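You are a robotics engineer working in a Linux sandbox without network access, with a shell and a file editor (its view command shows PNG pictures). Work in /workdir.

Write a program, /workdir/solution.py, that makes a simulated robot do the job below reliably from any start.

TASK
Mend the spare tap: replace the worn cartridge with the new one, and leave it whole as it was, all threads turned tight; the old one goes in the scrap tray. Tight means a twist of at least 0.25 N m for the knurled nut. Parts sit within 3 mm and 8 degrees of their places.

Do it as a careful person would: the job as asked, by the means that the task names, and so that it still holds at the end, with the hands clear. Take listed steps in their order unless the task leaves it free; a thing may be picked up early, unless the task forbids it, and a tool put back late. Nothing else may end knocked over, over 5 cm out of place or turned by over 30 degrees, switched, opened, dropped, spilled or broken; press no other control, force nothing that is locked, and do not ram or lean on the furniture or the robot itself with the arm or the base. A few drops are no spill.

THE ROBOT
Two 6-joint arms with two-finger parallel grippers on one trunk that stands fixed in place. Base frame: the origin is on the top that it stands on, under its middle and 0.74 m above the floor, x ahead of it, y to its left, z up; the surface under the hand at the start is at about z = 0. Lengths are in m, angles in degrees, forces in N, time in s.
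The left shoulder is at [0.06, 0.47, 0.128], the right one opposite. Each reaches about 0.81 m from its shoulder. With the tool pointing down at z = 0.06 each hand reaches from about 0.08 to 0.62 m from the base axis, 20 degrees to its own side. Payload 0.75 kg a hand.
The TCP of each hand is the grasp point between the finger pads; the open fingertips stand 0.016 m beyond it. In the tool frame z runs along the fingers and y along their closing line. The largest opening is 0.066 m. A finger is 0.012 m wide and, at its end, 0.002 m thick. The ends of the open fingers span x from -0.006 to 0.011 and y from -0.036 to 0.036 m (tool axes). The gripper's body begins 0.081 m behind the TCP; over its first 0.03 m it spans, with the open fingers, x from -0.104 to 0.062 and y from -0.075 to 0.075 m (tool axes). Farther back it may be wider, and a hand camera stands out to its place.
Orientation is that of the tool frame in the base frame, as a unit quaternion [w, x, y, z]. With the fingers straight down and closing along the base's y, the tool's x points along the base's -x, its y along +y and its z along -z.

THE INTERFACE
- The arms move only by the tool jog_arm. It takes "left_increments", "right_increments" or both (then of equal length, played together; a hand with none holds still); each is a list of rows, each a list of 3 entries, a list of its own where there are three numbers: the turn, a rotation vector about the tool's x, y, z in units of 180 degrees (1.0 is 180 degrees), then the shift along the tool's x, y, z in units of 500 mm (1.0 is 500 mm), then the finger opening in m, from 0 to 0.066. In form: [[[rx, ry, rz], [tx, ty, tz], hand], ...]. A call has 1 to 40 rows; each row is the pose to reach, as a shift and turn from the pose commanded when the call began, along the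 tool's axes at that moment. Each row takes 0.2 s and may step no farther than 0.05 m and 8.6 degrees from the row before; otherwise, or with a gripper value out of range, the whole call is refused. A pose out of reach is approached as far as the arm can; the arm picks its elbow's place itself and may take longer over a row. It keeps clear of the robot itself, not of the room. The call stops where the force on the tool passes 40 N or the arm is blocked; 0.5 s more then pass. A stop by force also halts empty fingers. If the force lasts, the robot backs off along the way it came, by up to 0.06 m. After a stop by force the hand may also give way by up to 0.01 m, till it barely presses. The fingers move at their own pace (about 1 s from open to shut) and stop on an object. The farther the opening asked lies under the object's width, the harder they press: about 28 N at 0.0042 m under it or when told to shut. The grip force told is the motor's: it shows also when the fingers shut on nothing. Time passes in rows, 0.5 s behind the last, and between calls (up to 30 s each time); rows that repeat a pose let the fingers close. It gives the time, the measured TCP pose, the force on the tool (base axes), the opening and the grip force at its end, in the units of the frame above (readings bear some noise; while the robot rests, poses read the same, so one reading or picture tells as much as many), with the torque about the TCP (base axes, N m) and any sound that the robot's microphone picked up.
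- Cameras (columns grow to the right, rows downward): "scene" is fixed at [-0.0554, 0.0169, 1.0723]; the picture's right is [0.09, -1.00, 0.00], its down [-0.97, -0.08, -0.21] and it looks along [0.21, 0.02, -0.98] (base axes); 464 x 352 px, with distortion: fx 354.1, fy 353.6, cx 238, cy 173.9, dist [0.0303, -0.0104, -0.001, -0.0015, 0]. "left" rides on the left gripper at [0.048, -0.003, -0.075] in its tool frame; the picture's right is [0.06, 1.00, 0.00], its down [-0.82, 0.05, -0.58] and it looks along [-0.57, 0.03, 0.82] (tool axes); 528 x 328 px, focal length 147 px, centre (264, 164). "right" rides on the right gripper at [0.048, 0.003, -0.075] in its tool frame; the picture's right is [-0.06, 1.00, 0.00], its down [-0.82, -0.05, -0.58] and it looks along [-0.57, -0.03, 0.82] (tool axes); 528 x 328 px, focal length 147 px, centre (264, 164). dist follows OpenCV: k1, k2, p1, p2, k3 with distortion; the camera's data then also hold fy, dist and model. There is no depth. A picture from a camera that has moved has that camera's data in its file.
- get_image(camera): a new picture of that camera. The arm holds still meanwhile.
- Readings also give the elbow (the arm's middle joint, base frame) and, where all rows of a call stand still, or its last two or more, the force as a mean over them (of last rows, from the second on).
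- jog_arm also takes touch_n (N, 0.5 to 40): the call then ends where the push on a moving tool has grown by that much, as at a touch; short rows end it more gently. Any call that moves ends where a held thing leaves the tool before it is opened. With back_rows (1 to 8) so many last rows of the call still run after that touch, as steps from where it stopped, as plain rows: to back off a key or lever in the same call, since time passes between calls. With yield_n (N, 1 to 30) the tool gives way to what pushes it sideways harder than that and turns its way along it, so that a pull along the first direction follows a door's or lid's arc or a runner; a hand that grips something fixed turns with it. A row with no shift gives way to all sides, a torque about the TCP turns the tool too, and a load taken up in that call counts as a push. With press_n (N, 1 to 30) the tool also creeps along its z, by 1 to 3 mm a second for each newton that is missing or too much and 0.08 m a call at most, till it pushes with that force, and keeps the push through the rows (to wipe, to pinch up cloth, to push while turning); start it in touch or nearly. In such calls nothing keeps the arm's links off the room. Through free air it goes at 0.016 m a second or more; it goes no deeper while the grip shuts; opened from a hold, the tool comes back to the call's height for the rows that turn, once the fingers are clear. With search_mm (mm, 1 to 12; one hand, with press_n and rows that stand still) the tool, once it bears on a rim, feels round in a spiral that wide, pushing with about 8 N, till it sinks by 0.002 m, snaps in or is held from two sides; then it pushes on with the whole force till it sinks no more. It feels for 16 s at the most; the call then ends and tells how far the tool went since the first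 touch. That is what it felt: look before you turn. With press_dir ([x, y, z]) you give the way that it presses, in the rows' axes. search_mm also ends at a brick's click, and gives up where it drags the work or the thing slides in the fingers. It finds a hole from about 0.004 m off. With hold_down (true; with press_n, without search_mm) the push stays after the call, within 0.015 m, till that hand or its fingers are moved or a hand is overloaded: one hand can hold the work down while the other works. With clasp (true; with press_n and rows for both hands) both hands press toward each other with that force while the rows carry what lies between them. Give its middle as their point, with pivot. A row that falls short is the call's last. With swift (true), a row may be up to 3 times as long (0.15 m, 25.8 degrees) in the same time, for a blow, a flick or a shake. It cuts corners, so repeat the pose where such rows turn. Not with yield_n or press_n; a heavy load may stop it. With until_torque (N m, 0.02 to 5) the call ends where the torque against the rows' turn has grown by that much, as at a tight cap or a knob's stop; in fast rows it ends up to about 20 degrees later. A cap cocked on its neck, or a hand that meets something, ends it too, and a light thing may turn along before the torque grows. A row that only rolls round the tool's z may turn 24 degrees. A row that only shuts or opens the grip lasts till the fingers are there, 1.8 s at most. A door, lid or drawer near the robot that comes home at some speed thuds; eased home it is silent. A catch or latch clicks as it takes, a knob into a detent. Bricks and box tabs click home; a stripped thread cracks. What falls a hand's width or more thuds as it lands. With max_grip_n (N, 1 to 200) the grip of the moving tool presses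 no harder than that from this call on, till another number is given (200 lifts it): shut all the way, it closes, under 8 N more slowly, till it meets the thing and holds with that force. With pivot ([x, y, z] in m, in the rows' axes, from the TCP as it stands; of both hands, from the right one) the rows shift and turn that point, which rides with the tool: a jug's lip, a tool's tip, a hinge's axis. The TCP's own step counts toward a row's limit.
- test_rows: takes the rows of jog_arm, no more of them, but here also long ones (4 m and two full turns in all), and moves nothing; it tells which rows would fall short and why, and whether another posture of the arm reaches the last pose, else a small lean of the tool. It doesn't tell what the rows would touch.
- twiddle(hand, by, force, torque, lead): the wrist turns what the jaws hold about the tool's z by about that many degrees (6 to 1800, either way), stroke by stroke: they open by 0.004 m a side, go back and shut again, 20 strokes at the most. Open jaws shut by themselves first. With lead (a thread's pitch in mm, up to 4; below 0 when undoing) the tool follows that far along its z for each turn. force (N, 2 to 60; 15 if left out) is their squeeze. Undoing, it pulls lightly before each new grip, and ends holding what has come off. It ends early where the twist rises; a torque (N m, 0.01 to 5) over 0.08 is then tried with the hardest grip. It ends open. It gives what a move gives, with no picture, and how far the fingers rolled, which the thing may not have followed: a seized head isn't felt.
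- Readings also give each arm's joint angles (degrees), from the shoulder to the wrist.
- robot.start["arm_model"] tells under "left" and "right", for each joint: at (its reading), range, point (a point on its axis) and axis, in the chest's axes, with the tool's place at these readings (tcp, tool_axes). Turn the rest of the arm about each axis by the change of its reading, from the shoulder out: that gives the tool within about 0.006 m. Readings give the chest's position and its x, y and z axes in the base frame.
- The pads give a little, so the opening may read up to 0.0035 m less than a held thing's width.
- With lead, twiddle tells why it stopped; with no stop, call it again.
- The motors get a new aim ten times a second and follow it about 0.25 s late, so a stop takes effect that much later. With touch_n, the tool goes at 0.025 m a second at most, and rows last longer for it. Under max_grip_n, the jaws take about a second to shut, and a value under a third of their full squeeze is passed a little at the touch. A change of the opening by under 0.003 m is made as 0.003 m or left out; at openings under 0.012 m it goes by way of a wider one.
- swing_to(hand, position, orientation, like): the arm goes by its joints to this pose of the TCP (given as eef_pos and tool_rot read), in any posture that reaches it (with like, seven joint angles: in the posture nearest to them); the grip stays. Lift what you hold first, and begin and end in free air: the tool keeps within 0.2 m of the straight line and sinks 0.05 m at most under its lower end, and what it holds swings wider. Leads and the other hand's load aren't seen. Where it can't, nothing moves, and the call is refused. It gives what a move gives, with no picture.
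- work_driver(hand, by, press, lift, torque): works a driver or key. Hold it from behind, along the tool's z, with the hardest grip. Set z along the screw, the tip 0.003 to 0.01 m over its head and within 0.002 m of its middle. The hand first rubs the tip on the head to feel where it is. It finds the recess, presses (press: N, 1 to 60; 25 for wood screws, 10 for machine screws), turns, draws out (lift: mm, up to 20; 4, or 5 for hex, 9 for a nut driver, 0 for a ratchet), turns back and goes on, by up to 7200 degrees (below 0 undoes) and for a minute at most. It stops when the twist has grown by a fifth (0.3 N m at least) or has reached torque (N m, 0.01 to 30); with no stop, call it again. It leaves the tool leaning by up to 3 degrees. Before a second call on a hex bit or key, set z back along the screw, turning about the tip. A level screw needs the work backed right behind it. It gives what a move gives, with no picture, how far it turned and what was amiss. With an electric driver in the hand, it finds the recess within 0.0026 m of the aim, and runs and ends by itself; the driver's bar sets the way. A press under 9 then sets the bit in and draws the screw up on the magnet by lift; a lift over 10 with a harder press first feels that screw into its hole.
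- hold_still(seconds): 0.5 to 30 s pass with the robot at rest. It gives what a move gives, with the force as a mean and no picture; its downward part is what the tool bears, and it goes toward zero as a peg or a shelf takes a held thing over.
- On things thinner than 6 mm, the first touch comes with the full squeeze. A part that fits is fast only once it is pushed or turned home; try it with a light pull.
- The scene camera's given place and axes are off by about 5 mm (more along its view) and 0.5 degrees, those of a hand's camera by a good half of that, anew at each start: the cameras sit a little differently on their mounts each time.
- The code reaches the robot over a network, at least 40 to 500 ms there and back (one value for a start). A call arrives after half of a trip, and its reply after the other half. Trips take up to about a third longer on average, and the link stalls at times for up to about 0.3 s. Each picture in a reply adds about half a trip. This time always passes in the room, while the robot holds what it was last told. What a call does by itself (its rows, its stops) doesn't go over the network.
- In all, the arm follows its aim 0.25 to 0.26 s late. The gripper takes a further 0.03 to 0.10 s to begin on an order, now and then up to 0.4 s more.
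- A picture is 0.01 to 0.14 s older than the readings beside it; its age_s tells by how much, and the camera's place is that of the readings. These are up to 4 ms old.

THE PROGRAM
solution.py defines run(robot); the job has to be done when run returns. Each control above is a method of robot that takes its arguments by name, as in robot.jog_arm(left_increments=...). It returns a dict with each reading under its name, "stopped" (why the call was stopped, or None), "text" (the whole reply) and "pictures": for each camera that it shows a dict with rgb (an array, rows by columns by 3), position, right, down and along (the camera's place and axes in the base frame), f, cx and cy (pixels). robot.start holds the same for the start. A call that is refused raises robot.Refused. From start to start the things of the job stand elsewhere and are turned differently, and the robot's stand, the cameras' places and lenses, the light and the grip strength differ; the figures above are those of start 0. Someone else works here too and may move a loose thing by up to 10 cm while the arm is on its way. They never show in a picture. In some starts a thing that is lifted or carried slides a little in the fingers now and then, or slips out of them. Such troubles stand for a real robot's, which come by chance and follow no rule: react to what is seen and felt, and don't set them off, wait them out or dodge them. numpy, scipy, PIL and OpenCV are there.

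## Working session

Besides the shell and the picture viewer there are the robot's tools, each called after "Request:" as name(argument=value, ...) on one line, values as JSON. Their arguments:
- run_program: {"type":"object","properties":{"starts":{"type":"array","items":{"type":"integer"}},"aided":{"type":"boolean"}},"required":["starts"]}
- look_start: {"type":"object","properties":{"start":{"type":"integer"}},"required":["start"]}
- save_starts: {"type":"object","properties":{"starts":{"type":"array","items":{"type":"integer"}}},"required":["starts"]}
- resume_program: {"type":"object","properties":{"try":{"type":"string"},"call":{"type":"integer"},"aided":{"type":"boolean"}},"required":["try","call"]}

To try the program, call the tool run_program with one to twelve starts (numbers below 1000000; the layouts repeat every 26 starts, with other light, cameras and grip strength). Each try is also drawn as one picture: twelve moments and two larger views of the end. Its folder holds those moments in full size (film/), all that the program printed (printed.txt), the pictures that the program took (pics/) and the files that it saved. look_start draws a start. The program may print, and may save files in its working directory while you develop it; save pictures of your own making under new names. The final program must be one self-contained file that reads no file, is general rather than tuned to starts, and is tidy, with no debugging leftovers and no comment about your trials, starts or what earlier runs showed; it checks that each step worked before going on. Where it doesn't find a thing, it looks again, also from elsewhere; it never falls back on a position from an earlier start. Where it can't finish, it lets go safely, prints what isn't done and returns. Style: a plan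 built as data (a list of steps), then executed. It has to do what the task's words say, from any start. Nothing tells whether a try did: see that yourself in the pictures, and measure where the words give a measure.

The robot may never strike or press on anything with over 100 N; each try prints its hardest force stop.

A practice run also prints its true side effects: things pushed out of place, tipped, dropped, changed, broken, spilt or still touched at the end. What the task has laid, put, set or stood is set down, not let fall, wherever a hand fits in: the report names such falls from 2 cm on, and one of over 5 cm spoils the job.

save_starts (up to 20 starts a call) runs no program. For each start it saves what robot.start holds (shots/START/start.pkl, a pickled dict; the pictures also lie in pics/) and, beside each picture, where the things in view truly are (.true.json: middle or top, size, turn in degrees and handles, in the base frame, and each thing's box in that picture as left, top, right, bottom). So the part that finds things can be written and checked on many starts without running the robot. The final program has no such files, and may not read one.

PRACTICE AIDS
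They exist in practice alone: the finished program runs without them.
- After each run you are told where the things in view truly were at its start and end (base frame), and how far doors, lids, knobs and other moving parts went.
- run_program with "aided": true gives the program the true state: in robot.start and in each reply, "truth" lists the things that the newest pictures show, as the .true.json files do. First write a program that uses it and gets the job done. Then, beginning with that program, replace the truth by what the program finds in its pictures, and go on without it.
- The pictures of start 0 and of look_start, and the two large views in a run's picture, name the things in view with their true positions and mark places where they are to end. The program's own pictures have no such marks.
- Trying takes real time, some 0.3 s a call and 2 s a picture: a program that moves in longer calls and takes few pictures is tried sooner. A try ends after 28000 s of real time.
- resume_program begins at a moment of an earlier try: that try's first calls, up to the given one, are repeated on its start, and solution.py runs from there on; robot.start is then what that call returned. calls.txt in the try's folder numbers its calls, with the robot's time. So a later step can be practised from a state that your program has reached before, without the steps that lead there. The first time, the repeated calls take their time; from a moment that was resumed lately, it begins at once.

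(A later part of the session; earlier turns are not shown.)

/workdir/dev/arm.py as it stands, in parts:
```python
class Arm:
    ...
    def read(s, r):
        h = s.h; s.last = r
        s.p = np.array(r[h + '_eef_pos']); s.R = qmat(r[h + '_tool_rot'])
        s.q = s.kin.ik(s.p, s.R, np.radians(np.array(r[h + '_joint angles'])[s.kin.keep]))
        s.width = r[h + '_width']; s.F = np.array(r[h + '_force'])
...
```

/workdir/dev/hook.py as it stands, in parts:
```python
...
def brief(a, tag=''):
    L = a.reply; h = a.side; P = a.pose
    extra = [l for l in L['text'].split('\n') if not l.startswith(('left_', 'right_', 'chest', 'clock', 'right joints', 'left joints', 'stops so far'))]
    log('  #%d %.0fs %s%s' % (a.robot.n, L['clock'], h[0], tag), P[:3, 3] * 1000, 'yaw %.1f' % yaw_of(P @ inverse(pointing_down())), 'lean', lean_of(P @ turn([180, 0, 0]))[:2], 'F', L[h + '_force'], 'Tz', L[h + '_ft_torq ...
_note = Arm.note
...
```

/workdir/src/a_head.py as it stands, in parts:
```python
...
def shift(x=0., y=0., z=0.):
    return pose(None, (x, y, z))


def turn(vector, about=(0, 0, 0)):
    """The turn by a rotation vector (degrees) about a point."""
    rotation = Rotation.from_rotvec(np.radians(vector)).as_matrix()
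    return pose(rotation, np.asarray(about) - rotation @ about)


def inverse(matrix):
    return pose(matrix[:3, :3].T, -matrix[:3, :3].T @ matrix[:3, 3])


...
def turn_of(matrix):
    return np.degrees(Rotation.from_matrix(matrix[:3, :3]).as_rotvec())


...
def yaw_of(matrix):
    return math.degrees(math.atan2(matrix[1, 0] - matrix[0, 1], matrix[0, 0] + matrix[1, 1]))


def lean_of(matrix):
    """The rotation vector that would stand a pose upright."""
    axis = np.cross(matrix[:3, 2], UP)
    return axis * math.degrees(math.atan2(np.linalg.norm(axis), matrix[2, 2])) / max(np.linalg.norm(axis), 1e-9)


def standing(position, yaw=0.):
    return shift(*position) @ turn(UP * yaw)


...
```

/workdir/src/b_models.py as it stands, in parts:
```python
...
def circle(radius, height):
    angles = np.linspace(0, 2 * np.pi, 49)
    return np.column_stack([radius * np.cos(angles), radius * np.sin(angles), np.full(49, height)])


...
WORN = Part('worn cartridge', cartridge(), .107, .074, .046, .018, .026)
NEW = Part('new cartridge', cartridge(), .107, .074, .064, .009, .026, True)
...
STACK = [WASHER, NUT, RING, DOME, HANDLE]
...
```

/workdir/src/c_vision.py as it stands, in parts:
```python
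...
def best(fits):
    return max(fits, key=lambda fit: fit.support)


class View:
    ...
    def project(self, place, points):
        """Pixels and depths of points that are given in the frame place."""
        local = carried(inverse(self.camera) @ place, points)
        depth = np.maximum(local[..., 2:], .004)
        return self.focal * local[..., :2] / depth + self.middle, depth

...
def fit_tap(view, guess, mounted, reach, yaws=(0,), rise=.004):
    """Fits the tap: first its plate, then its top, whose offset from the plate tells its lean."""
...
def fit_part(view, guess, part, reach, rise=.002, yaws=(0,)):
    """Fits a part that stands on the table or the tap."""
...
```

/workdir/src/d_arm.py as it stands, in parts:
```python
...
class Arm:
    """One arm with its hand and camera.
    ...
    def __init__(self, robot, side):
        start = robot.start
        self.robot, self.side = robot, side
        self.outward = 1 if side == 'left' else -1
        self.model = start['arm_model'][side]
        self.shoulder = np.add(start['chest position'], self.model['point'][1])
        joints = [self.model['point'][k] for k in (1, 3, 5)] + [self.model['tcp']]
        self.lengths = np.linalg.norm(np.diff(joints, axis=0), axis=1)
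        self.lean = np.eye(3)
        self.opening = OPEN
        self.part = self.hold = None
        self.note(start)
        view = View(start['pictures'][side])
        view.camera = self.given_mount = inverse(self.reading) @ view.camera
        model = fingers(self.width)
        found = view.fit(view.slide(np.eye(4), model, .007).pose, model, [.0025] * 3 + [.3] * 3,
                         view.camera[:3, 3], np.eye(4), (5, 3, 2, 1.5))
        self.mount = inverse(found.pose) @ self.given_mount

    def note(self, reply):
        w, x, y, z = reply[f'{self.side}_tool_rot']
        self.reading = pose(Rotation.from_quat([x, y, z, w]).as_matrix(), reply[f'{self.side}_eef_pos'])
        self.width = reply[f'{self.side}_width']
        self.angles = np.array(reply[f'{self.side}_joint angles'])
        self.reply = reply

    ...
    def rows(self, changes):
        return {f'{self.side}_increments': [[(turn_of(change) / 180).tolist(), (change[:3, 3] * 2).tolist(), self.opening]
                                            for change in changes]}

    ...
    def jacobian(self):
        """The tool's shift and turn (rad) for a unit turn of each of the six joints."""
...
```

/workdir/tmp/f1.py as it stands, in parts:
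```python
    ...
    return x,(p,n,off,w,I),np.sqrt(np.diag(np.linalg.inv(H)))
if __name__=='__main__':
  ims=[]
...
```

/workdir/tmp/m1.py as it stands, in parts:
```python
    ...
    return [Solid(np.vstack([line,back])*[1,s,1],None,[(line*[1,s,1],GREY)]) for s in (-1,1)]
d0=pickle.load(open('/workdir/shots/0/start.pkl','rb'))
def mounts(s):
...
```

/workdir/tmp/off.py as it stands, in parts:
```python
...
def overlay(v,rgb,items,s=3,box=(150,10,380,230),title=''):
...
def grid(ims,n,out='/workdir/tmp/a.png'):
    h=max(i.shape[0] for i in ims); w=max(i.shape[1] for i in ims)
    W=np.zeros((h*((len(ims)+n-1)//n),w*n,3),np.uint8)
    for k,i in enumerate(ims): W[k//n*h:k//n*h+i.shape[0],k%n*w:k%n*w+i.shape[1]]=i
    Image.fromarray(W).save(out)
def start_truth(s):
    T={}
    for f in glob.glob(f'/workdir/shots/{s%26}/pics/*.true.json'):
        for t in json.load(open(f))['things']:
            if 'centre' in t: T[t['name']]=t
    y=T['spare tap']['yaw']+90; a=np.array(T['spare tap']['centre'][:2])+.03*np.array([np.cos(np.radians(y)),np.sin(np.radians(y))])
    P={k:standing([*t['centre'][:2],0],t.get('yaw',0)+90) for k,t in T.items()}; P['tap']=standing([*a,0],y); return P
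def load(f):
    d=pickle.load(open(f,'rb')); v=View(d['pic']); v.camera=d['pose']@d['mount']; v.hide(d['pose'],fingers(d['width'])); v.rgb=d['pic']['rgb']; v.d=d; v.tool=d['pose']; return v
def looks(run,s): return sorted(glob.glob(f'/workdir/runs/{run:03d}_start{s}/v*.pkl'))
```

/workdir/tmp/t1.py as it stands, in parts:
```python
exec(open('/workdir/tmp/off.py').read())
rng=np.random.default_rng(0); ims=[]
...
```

Request:
run_program(starts=[28,31,49])

```text
start 28: the program ran to its end; ended at 103 s after 96 calls; force stops 0; side effects: none; picture: runs/021_start28/film.png
truly, at the start (base frame, m): spare tap middle [0.164, 0.009, 0.067], turned -89.0 degrees; new cartridge middle [0.077, 0.242, 0.041], turned -112.0 degrees; mixer handle middle [0.163, 0.009, 0.177], turned -89.0 degrees; dome cover middle [0.194, 0.01, 0.139], turned -89.0 degrees; scrap tray top [0.123, -0.176, 0.004], turned -91.0 degrees; leaflet middle [0.454, 0.023, 0.133], turned -88.0 degrees; scrap tray middle [0.123, -0.176, 0.013], turned -91.0 degrees; parts tray middle [0.142, 0.28, 0.006], turned -112.0 degrees
truly, at the end (base frame, m): spare tap middle [0.164, 0.009, 0.067], turned -89.0 degrees; new cartridge middle [0.077, 0.242, 0.041], turned -112.0 degrees; mixer handle middle [0.163, 0.009, 0.177], turned -89.0 degrees; dome cover middle [0.194, 0.01, 0.139], turned -89.0 degrees; scrap tray top [0.123, -0.176, 0.004], turned -91.0 degrees; parts tray middle [0.142, 0.28, 0.006], turned -112.0 degrees; napkin middle [0.373, -0.483, 0.027], its own corners [[0.411, -0.481, 0.006], [0.45, -0.544, 0.025], [0.287, -0.612, 0.007], [0.294, -0.364, 0.044]], 36% lying open; linen basket middle [0.37, -0.505, 0.033], turned -90.0 degrees; leaflet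 middle [0.454, 0.023, 0.133], turned -88.0 degrees; scrap tray middle [0.123, -0.176, 0.013], turned -91.0 degrees
END 96

start 31: the program ran to its end; ended at 124 s after 96 calls; force stops 0; side effects: none; picture: runs/021_start31/film.png
truly, at the start (base frame, m): spare tap middle [0.201, 0.019, 0.067], turned -80.0 degrees; new cartridge middle [0.105, 0.187, 0.041], turned -99.0 degrees; mixer handle middle [0.2, 0.019, 0.177], turned -80.0 degrees; dome cover middle [0.23, 0.025, 0.139], turned -80.0 degrees; scrap tray top [0.123, -0.229, 0.004], turned -100.0 degrees; leaflet middle [0.429, 0.024, 0.133], turned -93.0 degrees; parts tray middle [0.16, 0.239, 0.006], turned -99.0 degrees; scrap tray middle [0.123, -0.229, 0.013], turned -100.0 degrees
truly, at the end (base frame, m): spare tap middle [0.201, 0.019, 0.067], turned -80.0 degrees; new cartridge middle [0.105, 0.187, 0.041], turned -99.0 degrees; mixer handle middle [0.2, 0.019, 0.177], turned -80.0 degrees; dome cover middle [0.23, 0.025, 0.139], turned -80.0 degrees; scrap tray top [0.123, -0.229, 0.004], turned -100.0 degrees; parts tray middle [0.16, 0.239, 0.006], turned -99.0 degrees; leaflet middle [0.429, 0.024, 0.133], turned -93.0 degrees; napkin middle [0.373, -0.533, 0.027], its own corners [[0.411, -0.531, 0.006], [0.45, -0.594, 0.025], [0.287, -0.662, 0.007], [0.294, -0.414, 0.044]], 36% lying open; linen basket middle [0.37, -0.555, 0.033], turned -90.0 degrees; scrap tray middle [0.123, -0.229, 0.013], turned -100.0 degrees
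END 96

start 49: the program ran to its end; ended at 107 s after 96 calls; force stops 0; side effects: none; picture: runs/021_start49/film.png
truly, at the start (base frame, m): spare tap middle [0.227, 0.028, 0.067], turned -84.0 degrees; new cartridge middle [0.126, 0.178, 0.041], turned -88.0 degrees; mixer handle middle [0.226, 0.028, 0.177], turned -84.0 degrees; dome cover middle [0.257, 0.031, 0.139], turned -84.0 degrees; scrap tray top [0.144, -0.208, 0.004], turned -99.0 degrees; leaflet middle [0.453, -0.01, 0.133], turned -90.0 degrees; scrap tray middle [0.144, -0.208, 0.013], turned -99.0 degrees; parts tray middle [0.17, 0.24, 0.006], turned -88.0 degrees
truly, at the end (base frame, m): spare tap middle [0.227, 0.028, 0.067], turned -84.0 degrees; new cartridge middle [0.126, 0.178, 0.041], turned -88.0 degrees; mixer handle middle [0.226, 0.028, 0.177], turned -84.0 degrees; dome cover middle [0.257, 0.031, 0.139], turned -84.0 degrees; scrap tray top [0.144, -0.208, 0.004], turned -99.0 degrees; parts tray middle [0.17, 0.24, 0.006], turned -88.0 degrees; napkin middle [0.372, -0.533, 0.027], its own corners [[0.411, -0.531, 0.006], [0.45, -0.594, 0.025], [0.287, -0.662, 0.007], [0.294, -0.414, 0.044]], 36% lying open; linen basket middle [0.37, -0.555, 0.033], turned -90.0 degrees; leaflet middle [0.453, -0.01, 0.133], turned -90.0 degrees; scrap tray middle [0.144, -0.208, 0.013], turned -99.0 degrees
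END 96
```

```bash
cd /workdir && export OMP_NUM_THREADS=1 OPENBLAS_NUM_THREADS=1 && python3 -c "import matplotlib; print(matplotlib.__version__)"; cat > tmp/j1.py <<'E'
exec(open('/workdir/tmp/off.py').read())
def series(run,s,h):
    C,M=pickle.load(open(f'/workdir/runs/{run:03d}_start{s}/calls.pkl','rb')); a=Arm.__new__(Arm); a.side=h; a.model=(M or pickle.load(open('/workdir/shots/0/start.pkl','rb'))['arm_model'])[h]; out=[]; prev=None
    for n,kw,r in C:
        if h+'_increments' not in kw: continue
        a.note(r); J=a.jacobian(); row=kw[h+'_increments']
        tau=J.T@np.r_[r[h+'_force'],r[h+'_ft_torque']]
        if prev is not None:
            R=prev[0][:3,:3]; cmd=np.r_[R@np.array(row[1])/2,R@np.array(row[0])*np.pi]
            mv=np.r_[(a.reading-prev[0])[:3,3],np.radians(turn_of(a.reading@inverse(prev[0])))]
            out.append((n,np.degrees(np.linalg.solve(prev[1],cmd)),np.degrees(np.linalg.solve((J+prev[1])/2,mv)),tau,a.reading[:3,3],kw,r))
        prev=a.reading,J
    return out
def plot(curves,w=300,h=200,title=''):
    im=np.full((h,w,3),255,np.uint8); X=np.concatenate([c[0] for c in curves]); Y=np.concatenate([c[1] for c in curves])
    x0,x1,y0,y1=X.min(),X.max(),Y.min(),Y.max()
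    for (x,y),col in zip(curves,[(200,0,0),(0,0,200),(0,150,0),(0,0,0)]):
        p=np.c_[10+(x-x0)/(x1-x0)*(w-20),h-10-(y-y0)/(y1-y0)*(h-30)].astype(np.int32); cv2.polylines(im,[p],False,col,1)
        for q in p: cv2.circle(im,tuple(q.tolist()),2,col,-1)
    cv2.putText(im,title+' x%.1f..%.1f y%.2f..%.2f'%(x0,x1,y0,y1),(2,12),0,.4,(0,0,0),1); return im
if __name__=='__main__' and len(sys.argv)>1:
  ims=[]
  for s in (28,31,49):
    for h in ('right','left'):
        S=[o for o in series(21,s,h) if abs(o[1]).max()<1]; S=S[-44:] if h=='left' else S[:44]
        c=np.cumsum([o[1] for o in S],0); m=np.cumsum([o[2] for o in S],0); tau=np.array([o[3] for o in S]); e=c-m
        K=[np.polyfit(np.radians(e[:,j]),tau[:,j],1)[0] for j in range(6)]
        up=[np.median(tau[[o[2][j]>.15 for o in S],j]) for j in range(6)]; dn=[np.median(tau[[o[2][j]<-.15 for o in S],j]) for j in range(6)]
        band=[np.median(e[[o[2][j]>.15 for o in S],j])-np.median(e[[o[2][j]<-.15 for o in S],j]) for j in range(6)]
        print(s,h,len(S),'K',np.array(K),'up',np.array(up),'dn',np.array(dn),'band',np.array(band))
        if s==31:
            ims+=[plot([(c[:,j],m[:,j])],title='j%d'%j) for j in range(6)]+[plot([(e[:,j],tau[:,j])],title='tau') for j in range(6)]
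  grid(ims,6)
E
python3 tmp/j1.py 1
```

```text
28 right 44 K [  -5.64   -1.33 -131.13   -9.38   35.21   -0.32] up [-0.06  0.18 -1.14  0.02  0.30 -0.00] dn [ 0.14  0.08  1.08  0.01 -0.25  0.01] band [ 0.32  1.33  0.70  0.28  0.11  0.09]
28 left 44 K [  -0.54   -4.58 -121.26  -11.05   10.20   -0.98] up [-0.07  0.10 -1.18 -0.08  0.05  0.01] dn [ 0.10  0.03  1.11  0.01 -0.13  0.01] band [ 0.25  1.14  0.76  0.30  0.45  0.13]
31 right 44 K [ -29.59    2.09 -108.74  -10.72    0.89   -1.77] up [-0.04  0.25 -1.09 -0.07  0.57 -0.02] dn [ 0.16  0.05  1.14  0.05 -0.67  0.00] band [ 0.36  1.26  0.64  0.17  0.21  0.16]
31 left 44 K [  -6.39   -9.52 -112.11   -3.42   45.26   -0.23] up [-0.06  0.24 -1.10 -0.12  0.05  0.01] dn [-0.06  0.21  1.00  0.02 -0.49 -0.00] band [ 0.28  1.26  0.63  0.21  0.20  0.17]
49 right 44 K [ -18.77   -5.77 -113.89    1.82   19.55   -0.85] up [-0.11  0.34 -1.05  0.02  0.12 -0.02] dn [ 0.11  0.13  1.03 -0.00 -0.03 -0.01] band [ 0.28  1.37  0.74  0.09  0.23  0.25]
49 left 44 K [  -9.32   -7.23 -134.46   -7.68  -22.36   -0.75] up [-0.04  0.11 -1.27 -0.05 -0.07 -0.01] dn [ 0.02  0.12  0.99  0.01 -0.24  0.00] band [ 0.13  1.15  0.61  0.33  0.35  0.18]Traceback (most recent call last):
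  File "<string>", line 1, in <module>
    import matplotlib; print(matplotlib.__version__)
    ^^^^^^^^^^^^^^^^^
ModuleNotFoundError: No module named 'matplotlib'
```

View /workdir/tmp/a.png

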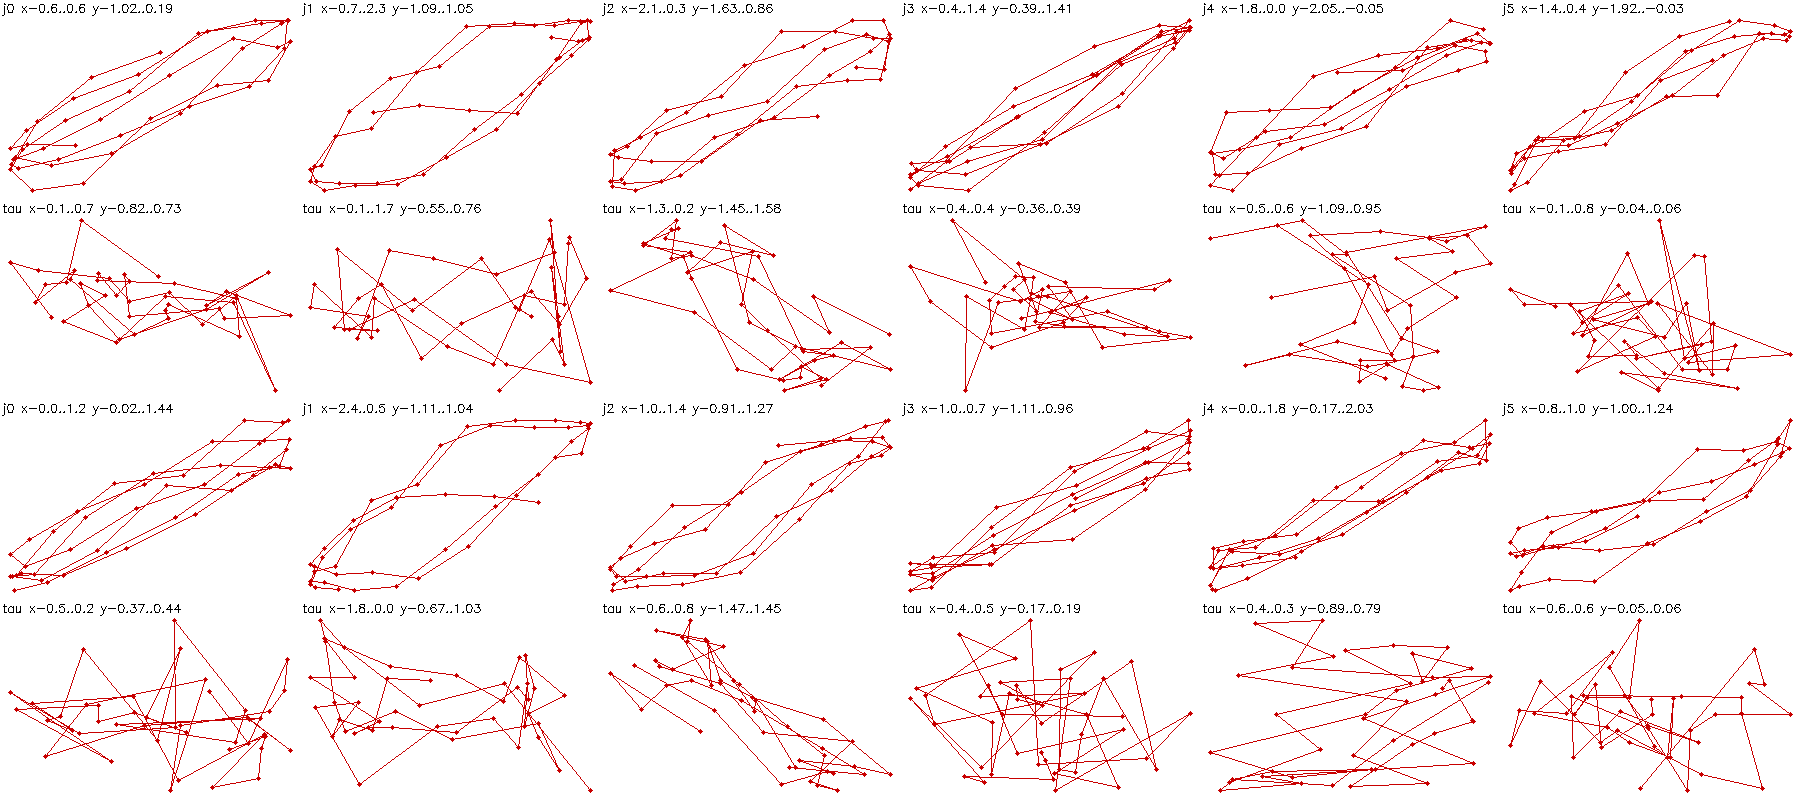

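```bash
cd /workdir && export OMP_NUM_THREADS=1 OPENBLAS_NUM_THREADS=1 && cat > tmp/j2.py <<'E'
__name__='x'
exec(open('/workdir/tmp/j1.py').read())
for s in (31,49):
    for h in ('right','left'):
        S=[o for o in series(21,s,h) if abs(o[1]).max()<1]; S=S[-44:] if h=='left' else S[:44]
        c=np.cumsum([o[1] for o in S],0); m=np.cumsum([o[2] for o in S],0); e=c-m; e-=e.mean(0)
        W=np.array([np.r_[o[6][h+'_force'],o[6][h+'_ft_torque']] for o in S])
        a=Arm.__new__(Arm); a.side=h; a.model=pickle.load(open('/workdir/shots/0/start.pkl','rb'))['arm_model'][h]; a.note(S[20][6]); J=a.jacobian()
        A=np.c_[np.radians(e),np.ones(len(e))]; B,*_=np.linalg.lstsq(A,W,rcond=None)
        print(s,h,'resid',(W-A@B).std(0)); print((J[:3].T@B[:6,:3].T)[:5,:3].T); 
        if s==31 and h=='right':
            for k in range(22,44): print(S[k][1],S[k][2],e[k],W[k],S[k][6][h+'_joint angles'])
E
python3 tmp/j2.py
```

```text
31 right resid [ 0.79  1.21  0.91  0.07  0.04  0.02]
[[-30.88  -1.47  17.84 -14.81  14.77]
 [  6.62  -9.68  54.49   3.39  48.03]
 [  6.75 -39.77 -80.41   2.92 -40.56]]
[ 0.09  0.34 -0.40  0.31  0.35 -0.02] [ 0.27  0.35 -0.35  0.23  0.28 -0.06] [ 0.22  0.66 -0.47  0.06  0.26  0.18] [-1.80 -3.60 -2.70  0.09 -0.08 -0.04] [59.1, 10.5, 0.0, 75.2, 0.0, 92.5, 57.0]
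[-0.05  0.18 -0.23  0.48  0.42  0.11] [-0.04  0.21 -0.19  0.23  0.27  0.09] [ 0.21  0.63 -0.50  0.30  0.41  0.21] [-2.20 -4.10 -1.60  0.03 -0.07  0.01] [59.1, 10.8, 0.0, 74.9, 0.2, 92.8, 57.1]
[-0.19 -0.01 -0.01  0.49  0.39  0.23] [ 0.06  0.24 -0.53  0.81  0.93  0.47] [-0.04  0.37  0.01 -0.02 -0.12 -0.03] [-1.30 -3.00 -1.50  0.08 -0.05  0.02] [59.1, 10.9, 0.0, 74.6, 1.0, 93.6, 57.5]
[-0.27 -0.20  0.20  0.35  0.29  0.31] [-0.26 -0.00 -0.05  0.26  0.08  0.10] [-0.06  0.17  0.27  0.08  0.09  0.18] [ 0.50  1.90  1.10  0.06 -0.09  0.01] [58.9, 10.9, 0.0, 74.6, 1.3, 93.6, 57.6]
[-0.29 -0.36  0.38  0.10  0.12  0.35] [-0.31 -0.07  0.21  0.19 -0.02  0.39] [-0.04 -0.12  0.43 -0.02  0.23  0.13] [ 1.00  2.40  0.90  0.08 -0.09  0.02] [58.5, 10.9, 0.0, 74.6, 1.5, 93.8, 58.0]
[-0.24 -0.48  0.49 -0.19 -0.08  0.33] [-0.21 -0.00  0.59 -0.17  0.12  0.01] [-0.08 -0.60  0.33 -0.04  0.03  0.46] [ 2.10  3.60  0.80 -0.03  0.06  0.02] [58.3, 10.9, 0.0, 75.3, 1.3, 93.8, 58.0]
[-0.13 -0.53  0.51 -0.41 -0.26  0.27] [-0.08 -0.52  0.71 -0.41 -0.18  0.69] [-0.13 -0.62  0.13 -0.04 -0.04  0.04] [ 1.90  4.30  1.80 -0.10  0.06 -0.01] [58.2, 10.3, 0.0, 76.1, 0.9, 93.5, 58.6]
[ 0.01 -0.52  0.44 -0.51 -0.38  0.16] [ 0.02 -0.15  0.09 -0.45 -0.08 -0.01] [-0.13 -0.99  0.48 -0.09 -0.34  0.21] [ 1.30  2.80  0.00  0.08  0.02  0.03] [58.2, 10.2, 0.0, 76.1, 0.5, 93.5, 58.7]
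[ 0.15 -0.44  0.28 -0.44 -0.42  0.03] [-0.06 -0.41  0.01 -0.41 -0.25  0.03] [ 0.08 -1.01  0.75 -0.12 -0.51  0.21] [ 2.10  4.10  1.30 -0.10  0.08  0.00] [58.2, 9.7, 0.0, 76.2, 0.0, 93.2, 58.7]
[ 0.26 -0.30  0.08 -0.24 -0.37 -0.10] [ 0.08 -0.68  0.61 -0.19 -0.72  0.07] [ 0.25 -0.64  0.22 -0.17 -0.16  0.04] [ 1.50  2.30  0.80 -0.02  0.06  0.04] [58.3, 9.1, 0.0, 76.7, -0.1, 92.6, 58.9]
[ 0.30 -0.13 -0.14  0.04 -0.24 -0.22] [ 0.29 -0.06 -0.01  0.04 -0.45  0.06] [ 0.26 -0.71  0.09 -0.16  0.05 -0.24] [ 2.70  2.90  1.70 -0.08  0.10 -0.01] [58.6, 9.0, 0.0, 76.7, -0.2, 92.1, 58.9]
[ 0.26  0.07 -0.33  0.31 -0.06 -0.31] [ 0.46 -0.14  0.10 -0.04 -0.12 -0.34] [ 0.07 -0.50 -0.34  0.19  0.11 -0.21] [ 1.00  1.50 -0.80  0.00  0.00  0.00] [59.1, 9.0, 0.0, 76.7, -0.2, 92.1, 58.6]
[ 0.17  0.25 -0.46  0.48  0.14 -0.35] [ 0.18 -0.03  0.01  0.32 -0.05 -0.49] [ 0.06 -0.21 -0.81  0.34  0.30 -0.06] [ 0.20  0.00 -1.00 -0.07 -0.04 -0.02] [59.2, 8.9, 0.0, 76.7, 0.1, 92.1, 58.1]
[ 0.03  0.40 -0.51  0.49  0.30 -0.33] [ 0.02 -0.00 -0.96  0.40  0.53 -0.18] [ 0.07  0.19 -0.36  0.43  0.07 -0.22] [-1.20 -2.80 -2.00  0.09 -0.11 -0.01] [59.2, 8.9, 0.0, 75.8, 0.6, 92.6, 57.9]
[-0.12  0.50 -0.47  0.35  0.40 -0.27] [-0.02  0.12 -0.20  0.62  0.19 -0.32] [-0.03  0.57 -0.63  0.17  0.28 -0.17] [-0.80 -2.90 -2.10  0.01 -0.02  0.01] [59.2, 8.9, 0.0, 75.7, 1.2, 92.6, 57.5]
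[-0.23  0.54 -0.34  0.10  0.41 -0.17] [-0.06  0.56 -0.52  0.22  0.50 -0.15] [-0.20  0.54 -0.44  0.06  0.20 -0.19] [-2.40 -3.30 -3.20  0.11 -0.01  0.02] [59.2, 9.6, 0.0, 75.1, 1.3, 93.2, 57.5]
[-0.29  0.50 -0.15 -0.18  0.33 -0.04] [-0.30  0.44 -0.12 -0.04  0.19 -0.19] [-0.19  0.60 -0.47 -0.08  0.34 -0.03] [-2.70 -3.40 -0.80  0.13  0.02  0.02] [58.9, 10.0, 0.0, 75.0, 1.3, 93.4, 57.2]
[-0.28  0.41  0.07 -0.41  0.18  0.10] [-0.17  0.46 -0.04 -0.46  0.10  0.13] [-0.30  0.55 -0.36 -0.03  0.43 -0.07] [-1.30 -2.30 -1.90  0.09 -0.05  0.01] [58.7, 10.5, 0.0, 74.9, 0.9, 93.5, 57.3]
[-0.20  0.26  0.28 -0.50 -0.01  0.22] [-0.23  0.21 -0.07 -0.44  0.12  0.09] [-0.27  0.59 -0.01 -0.09  0.30  0.06] [-1.30 -1.60 -0.80  0.09 -0.03  0.03] [58.5, 10.7, 0.0, 74.9, 0.4, 93.7, 57.5]
[-0.07  0.07  0.43 -0.44 -0.20  0.30] [-0.13  0.04  0.00 -0.47  0.07  0.07] [-0.22  0.63  0.41 -0.06  0.03  0.29] [ 0.10  0.70  1.00  0.04  0.05  0.04] [58.4, 10.7, 0.0, 74.9, -0.1, 93.7, 57.6]
[ 0.08 -0.12  0.51 -0.24 -0.34  0.35] [ 0.03 -0.05  0.60 -0.03 -0.30  0.72] [-0.17  0.56  0.32 -0.28 -0.01 -0.08] [-2.10 -0.20  0.10  0.01  0.05  0.03] [58.4, 10.7, 0.0, 75.4, -0.1, 93.4, 58.2]
[ 0.20 -0.30  0.49  0.04 -0.41  0.34] [-0.01  0.05  0.07 -0.06 -0.02  0.22] [ 0.04  0.21  0.74 -0.18 -0.41  0.04] [-0.20  0.50  1.60 -0.06  0.06  0.04] [58.4, 10.7, 0.0, 75.5, -0.1, 93.4, 58.5]
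31 left resid [ 0.88  0.52  0.60  0.05  0.06  0.02]
[[ -7.06  14.04  65.48  -2.81  37.24]
 [  2.34 -23.06  32.60   1.45  33.59]
 [ -1.40 -36.18 -64.10  -1.39 -25.16]]
49 right resid [ 0.71  0.96  0.81  0.06  0.04  0.02]
[[-10.52  -7.57   5.04  -5.04   8.20]
 [  3.27 -28.27  38.20   1.72  45.84]
 [  4.49 -64.89 -92.86   1.66 -36.42]]
49 left resid [ 0.86  0.43  0.49  0.03  0.05  0.02]
[[   1.16   75.22  108.83    1.68   35.75]
 [   2.35  -19.99   41.22    1.51   37.88]
 [  15.19  -42.92 -109.45    6.45  -52.45]]
```

```bash
cd /workdir && export OMP_NUM_THREADS=1 OPENBLAS_NUM_THREADS=1 && cat > tmp/t2.py <<'E'
exec(open('/workdir/tmp/off.py').read())
rng=np.random.default_rng(0); ims=[]
for s in (28,36,38,40,41,45,49,43):
    F=looks(19,s); T=start_truth(s); N=T['new cartridge']@shift(z=.004)
    v=load(F[6]); r=best(fit_tap(v,T['tap'],[WORN]+STACK,.02,(-3,0,3)) for _ in [0]); L=lean_of(r.pose)
    for f in F[7:10]:
        v=load(f); v.camera=turn(L,v.tool[:3,3])@v.camera; t0=time.time()
        g=standing(N[:3,3]+[*rng.uniform(-.015,.015,2),0],0)
        r=fit_part(v,g,NEW,.03,.003,range(-45,46,15))
        print(s,'sup %.2f'%r.support,'err',(r.pose-N)[:3,3]*1000,'lean',lean_of(r.pose)[:2],'yaw %.1f'%(yaw_of(r.pose)-yaw_of(N)),'%.1fs'%(time.time()-t0))
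        c=v.project(r.pose,np.array([[0,0,.045]]))[0][0].astype(int); y0=max(c[1]-55,0)
        ims.append(overlay(v,v.rgb,[(r.pose,NEW.solids)],3,(c[0]-38,y0,c[0]+38,y0+110),str(s)))
grid(ims,8)
E
python3 tmp/t2.py
```

```text
28 sup 0.59 err [ 6.25 -5.52 -3.39] lean [ 1.02  0.53] yaw 67.8 0.5s
28 sup 0.64 err [ 6.54 -4.03 -3.57] lean [ 1.12 -0.21] yaw -3.1 0.7s
28 sup 0.50 err [ 6.16 -5.01 -3.46] lean [ 0.47 -0.31] yaw 67.7 1.0s
36 sup 0.64 err [ 6.51 -0.22  2.27] lean [ 0.56 -0.32] yaw 71.0 0.7s
36 sup 0.65 err [ 5.35 -3.64  2.52] lean [ 0.33  0.28] yaw -5.7 1.2s
36 sup 0.67 err [ 5.25 -1.19  0.34] lean [-0.07  0.11] yaw 8.7 0.9s
38 sup 0.61 err [-0.32 -5.41 -1.34] lean [ 1.13 -0.58] yaw 1.1 1.5s
38 sup 0.56 err [ 0.74 -9.19  2.32] lean [ 0.92 -1.02] yaw -0.1 1.8s
38 sup 0.60 err [-0.82 -4.21 -1.76] lean [ 0.92 -0.60] yaw -0.9 1.8s
40 sup 0.50 err [-6.98 -5.67 -2.84] lean [-0.26 -0.13] yaw 81.2 0.8s
40 sup 0.45 err [-4.88 -1.86  2.15] lean [ 0.56 -1.09] yaw -2.4 1.3s
40 sup 0.49 err [-5.82 -5.59 -0.02] lean [ 0.81 -0.20] yaw 65.5 1.7s
41 sup 0.50 err [-2.20 -4.49  2.67] lean [ 0.53 -0.54] yaw 15.7 1.0s
41 sup 0.51 err [-5.66 -5.11 -0.02] lean [-0.42 -0.85] yaw -7.4 1.8s
41 sup 0.46 err [-2.00 -5.41 -0.45] lean [ 0.31 -1.34] yaw 58.5 1.9s
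45 sup 0.58 err [ -4.57 -12.63  -1.71] lean [ 1.42 -0.74] yaw 0.1 2.1s
45 sup 0.63 err [ -6.68 -11.59   1.66] lean [ 1.45 -2.11] yaw -3.3 3.1s
45 sup 0.62 err [ -4.57 -12.03  -2.91] lean [ 0.16 -0.89] yaw -5.5 2.8s
49 sup 0.72 err [-0.18 -2.79  2.90] lean [ 0.34 -0.03] yaw 0.4 0.8s
49 sup 0.81 err [-0.50 -3.23  2.06] lean [ 0.75  0.17] yaw 0.0 1.0s
49 sup 0.76 err [-0.36 -3.36  0.17] lean [ 0.22 -0.10] yaw 1.0 1.0s
43 sup 0.84 err [ 8.53  0.91 -0.65] lean [ 0.78  0.42] yaw 1.1 0.7s
43 sup 0.82 err [ 8.11  0.18  1.46] lean [ 1.10  0.73] yaw -0.6 1.3s
43 sup 0.75 err [ 7.86  1.06 -0.73] lean [ 0.98  0.16] yaw 1.7 1.2s
```

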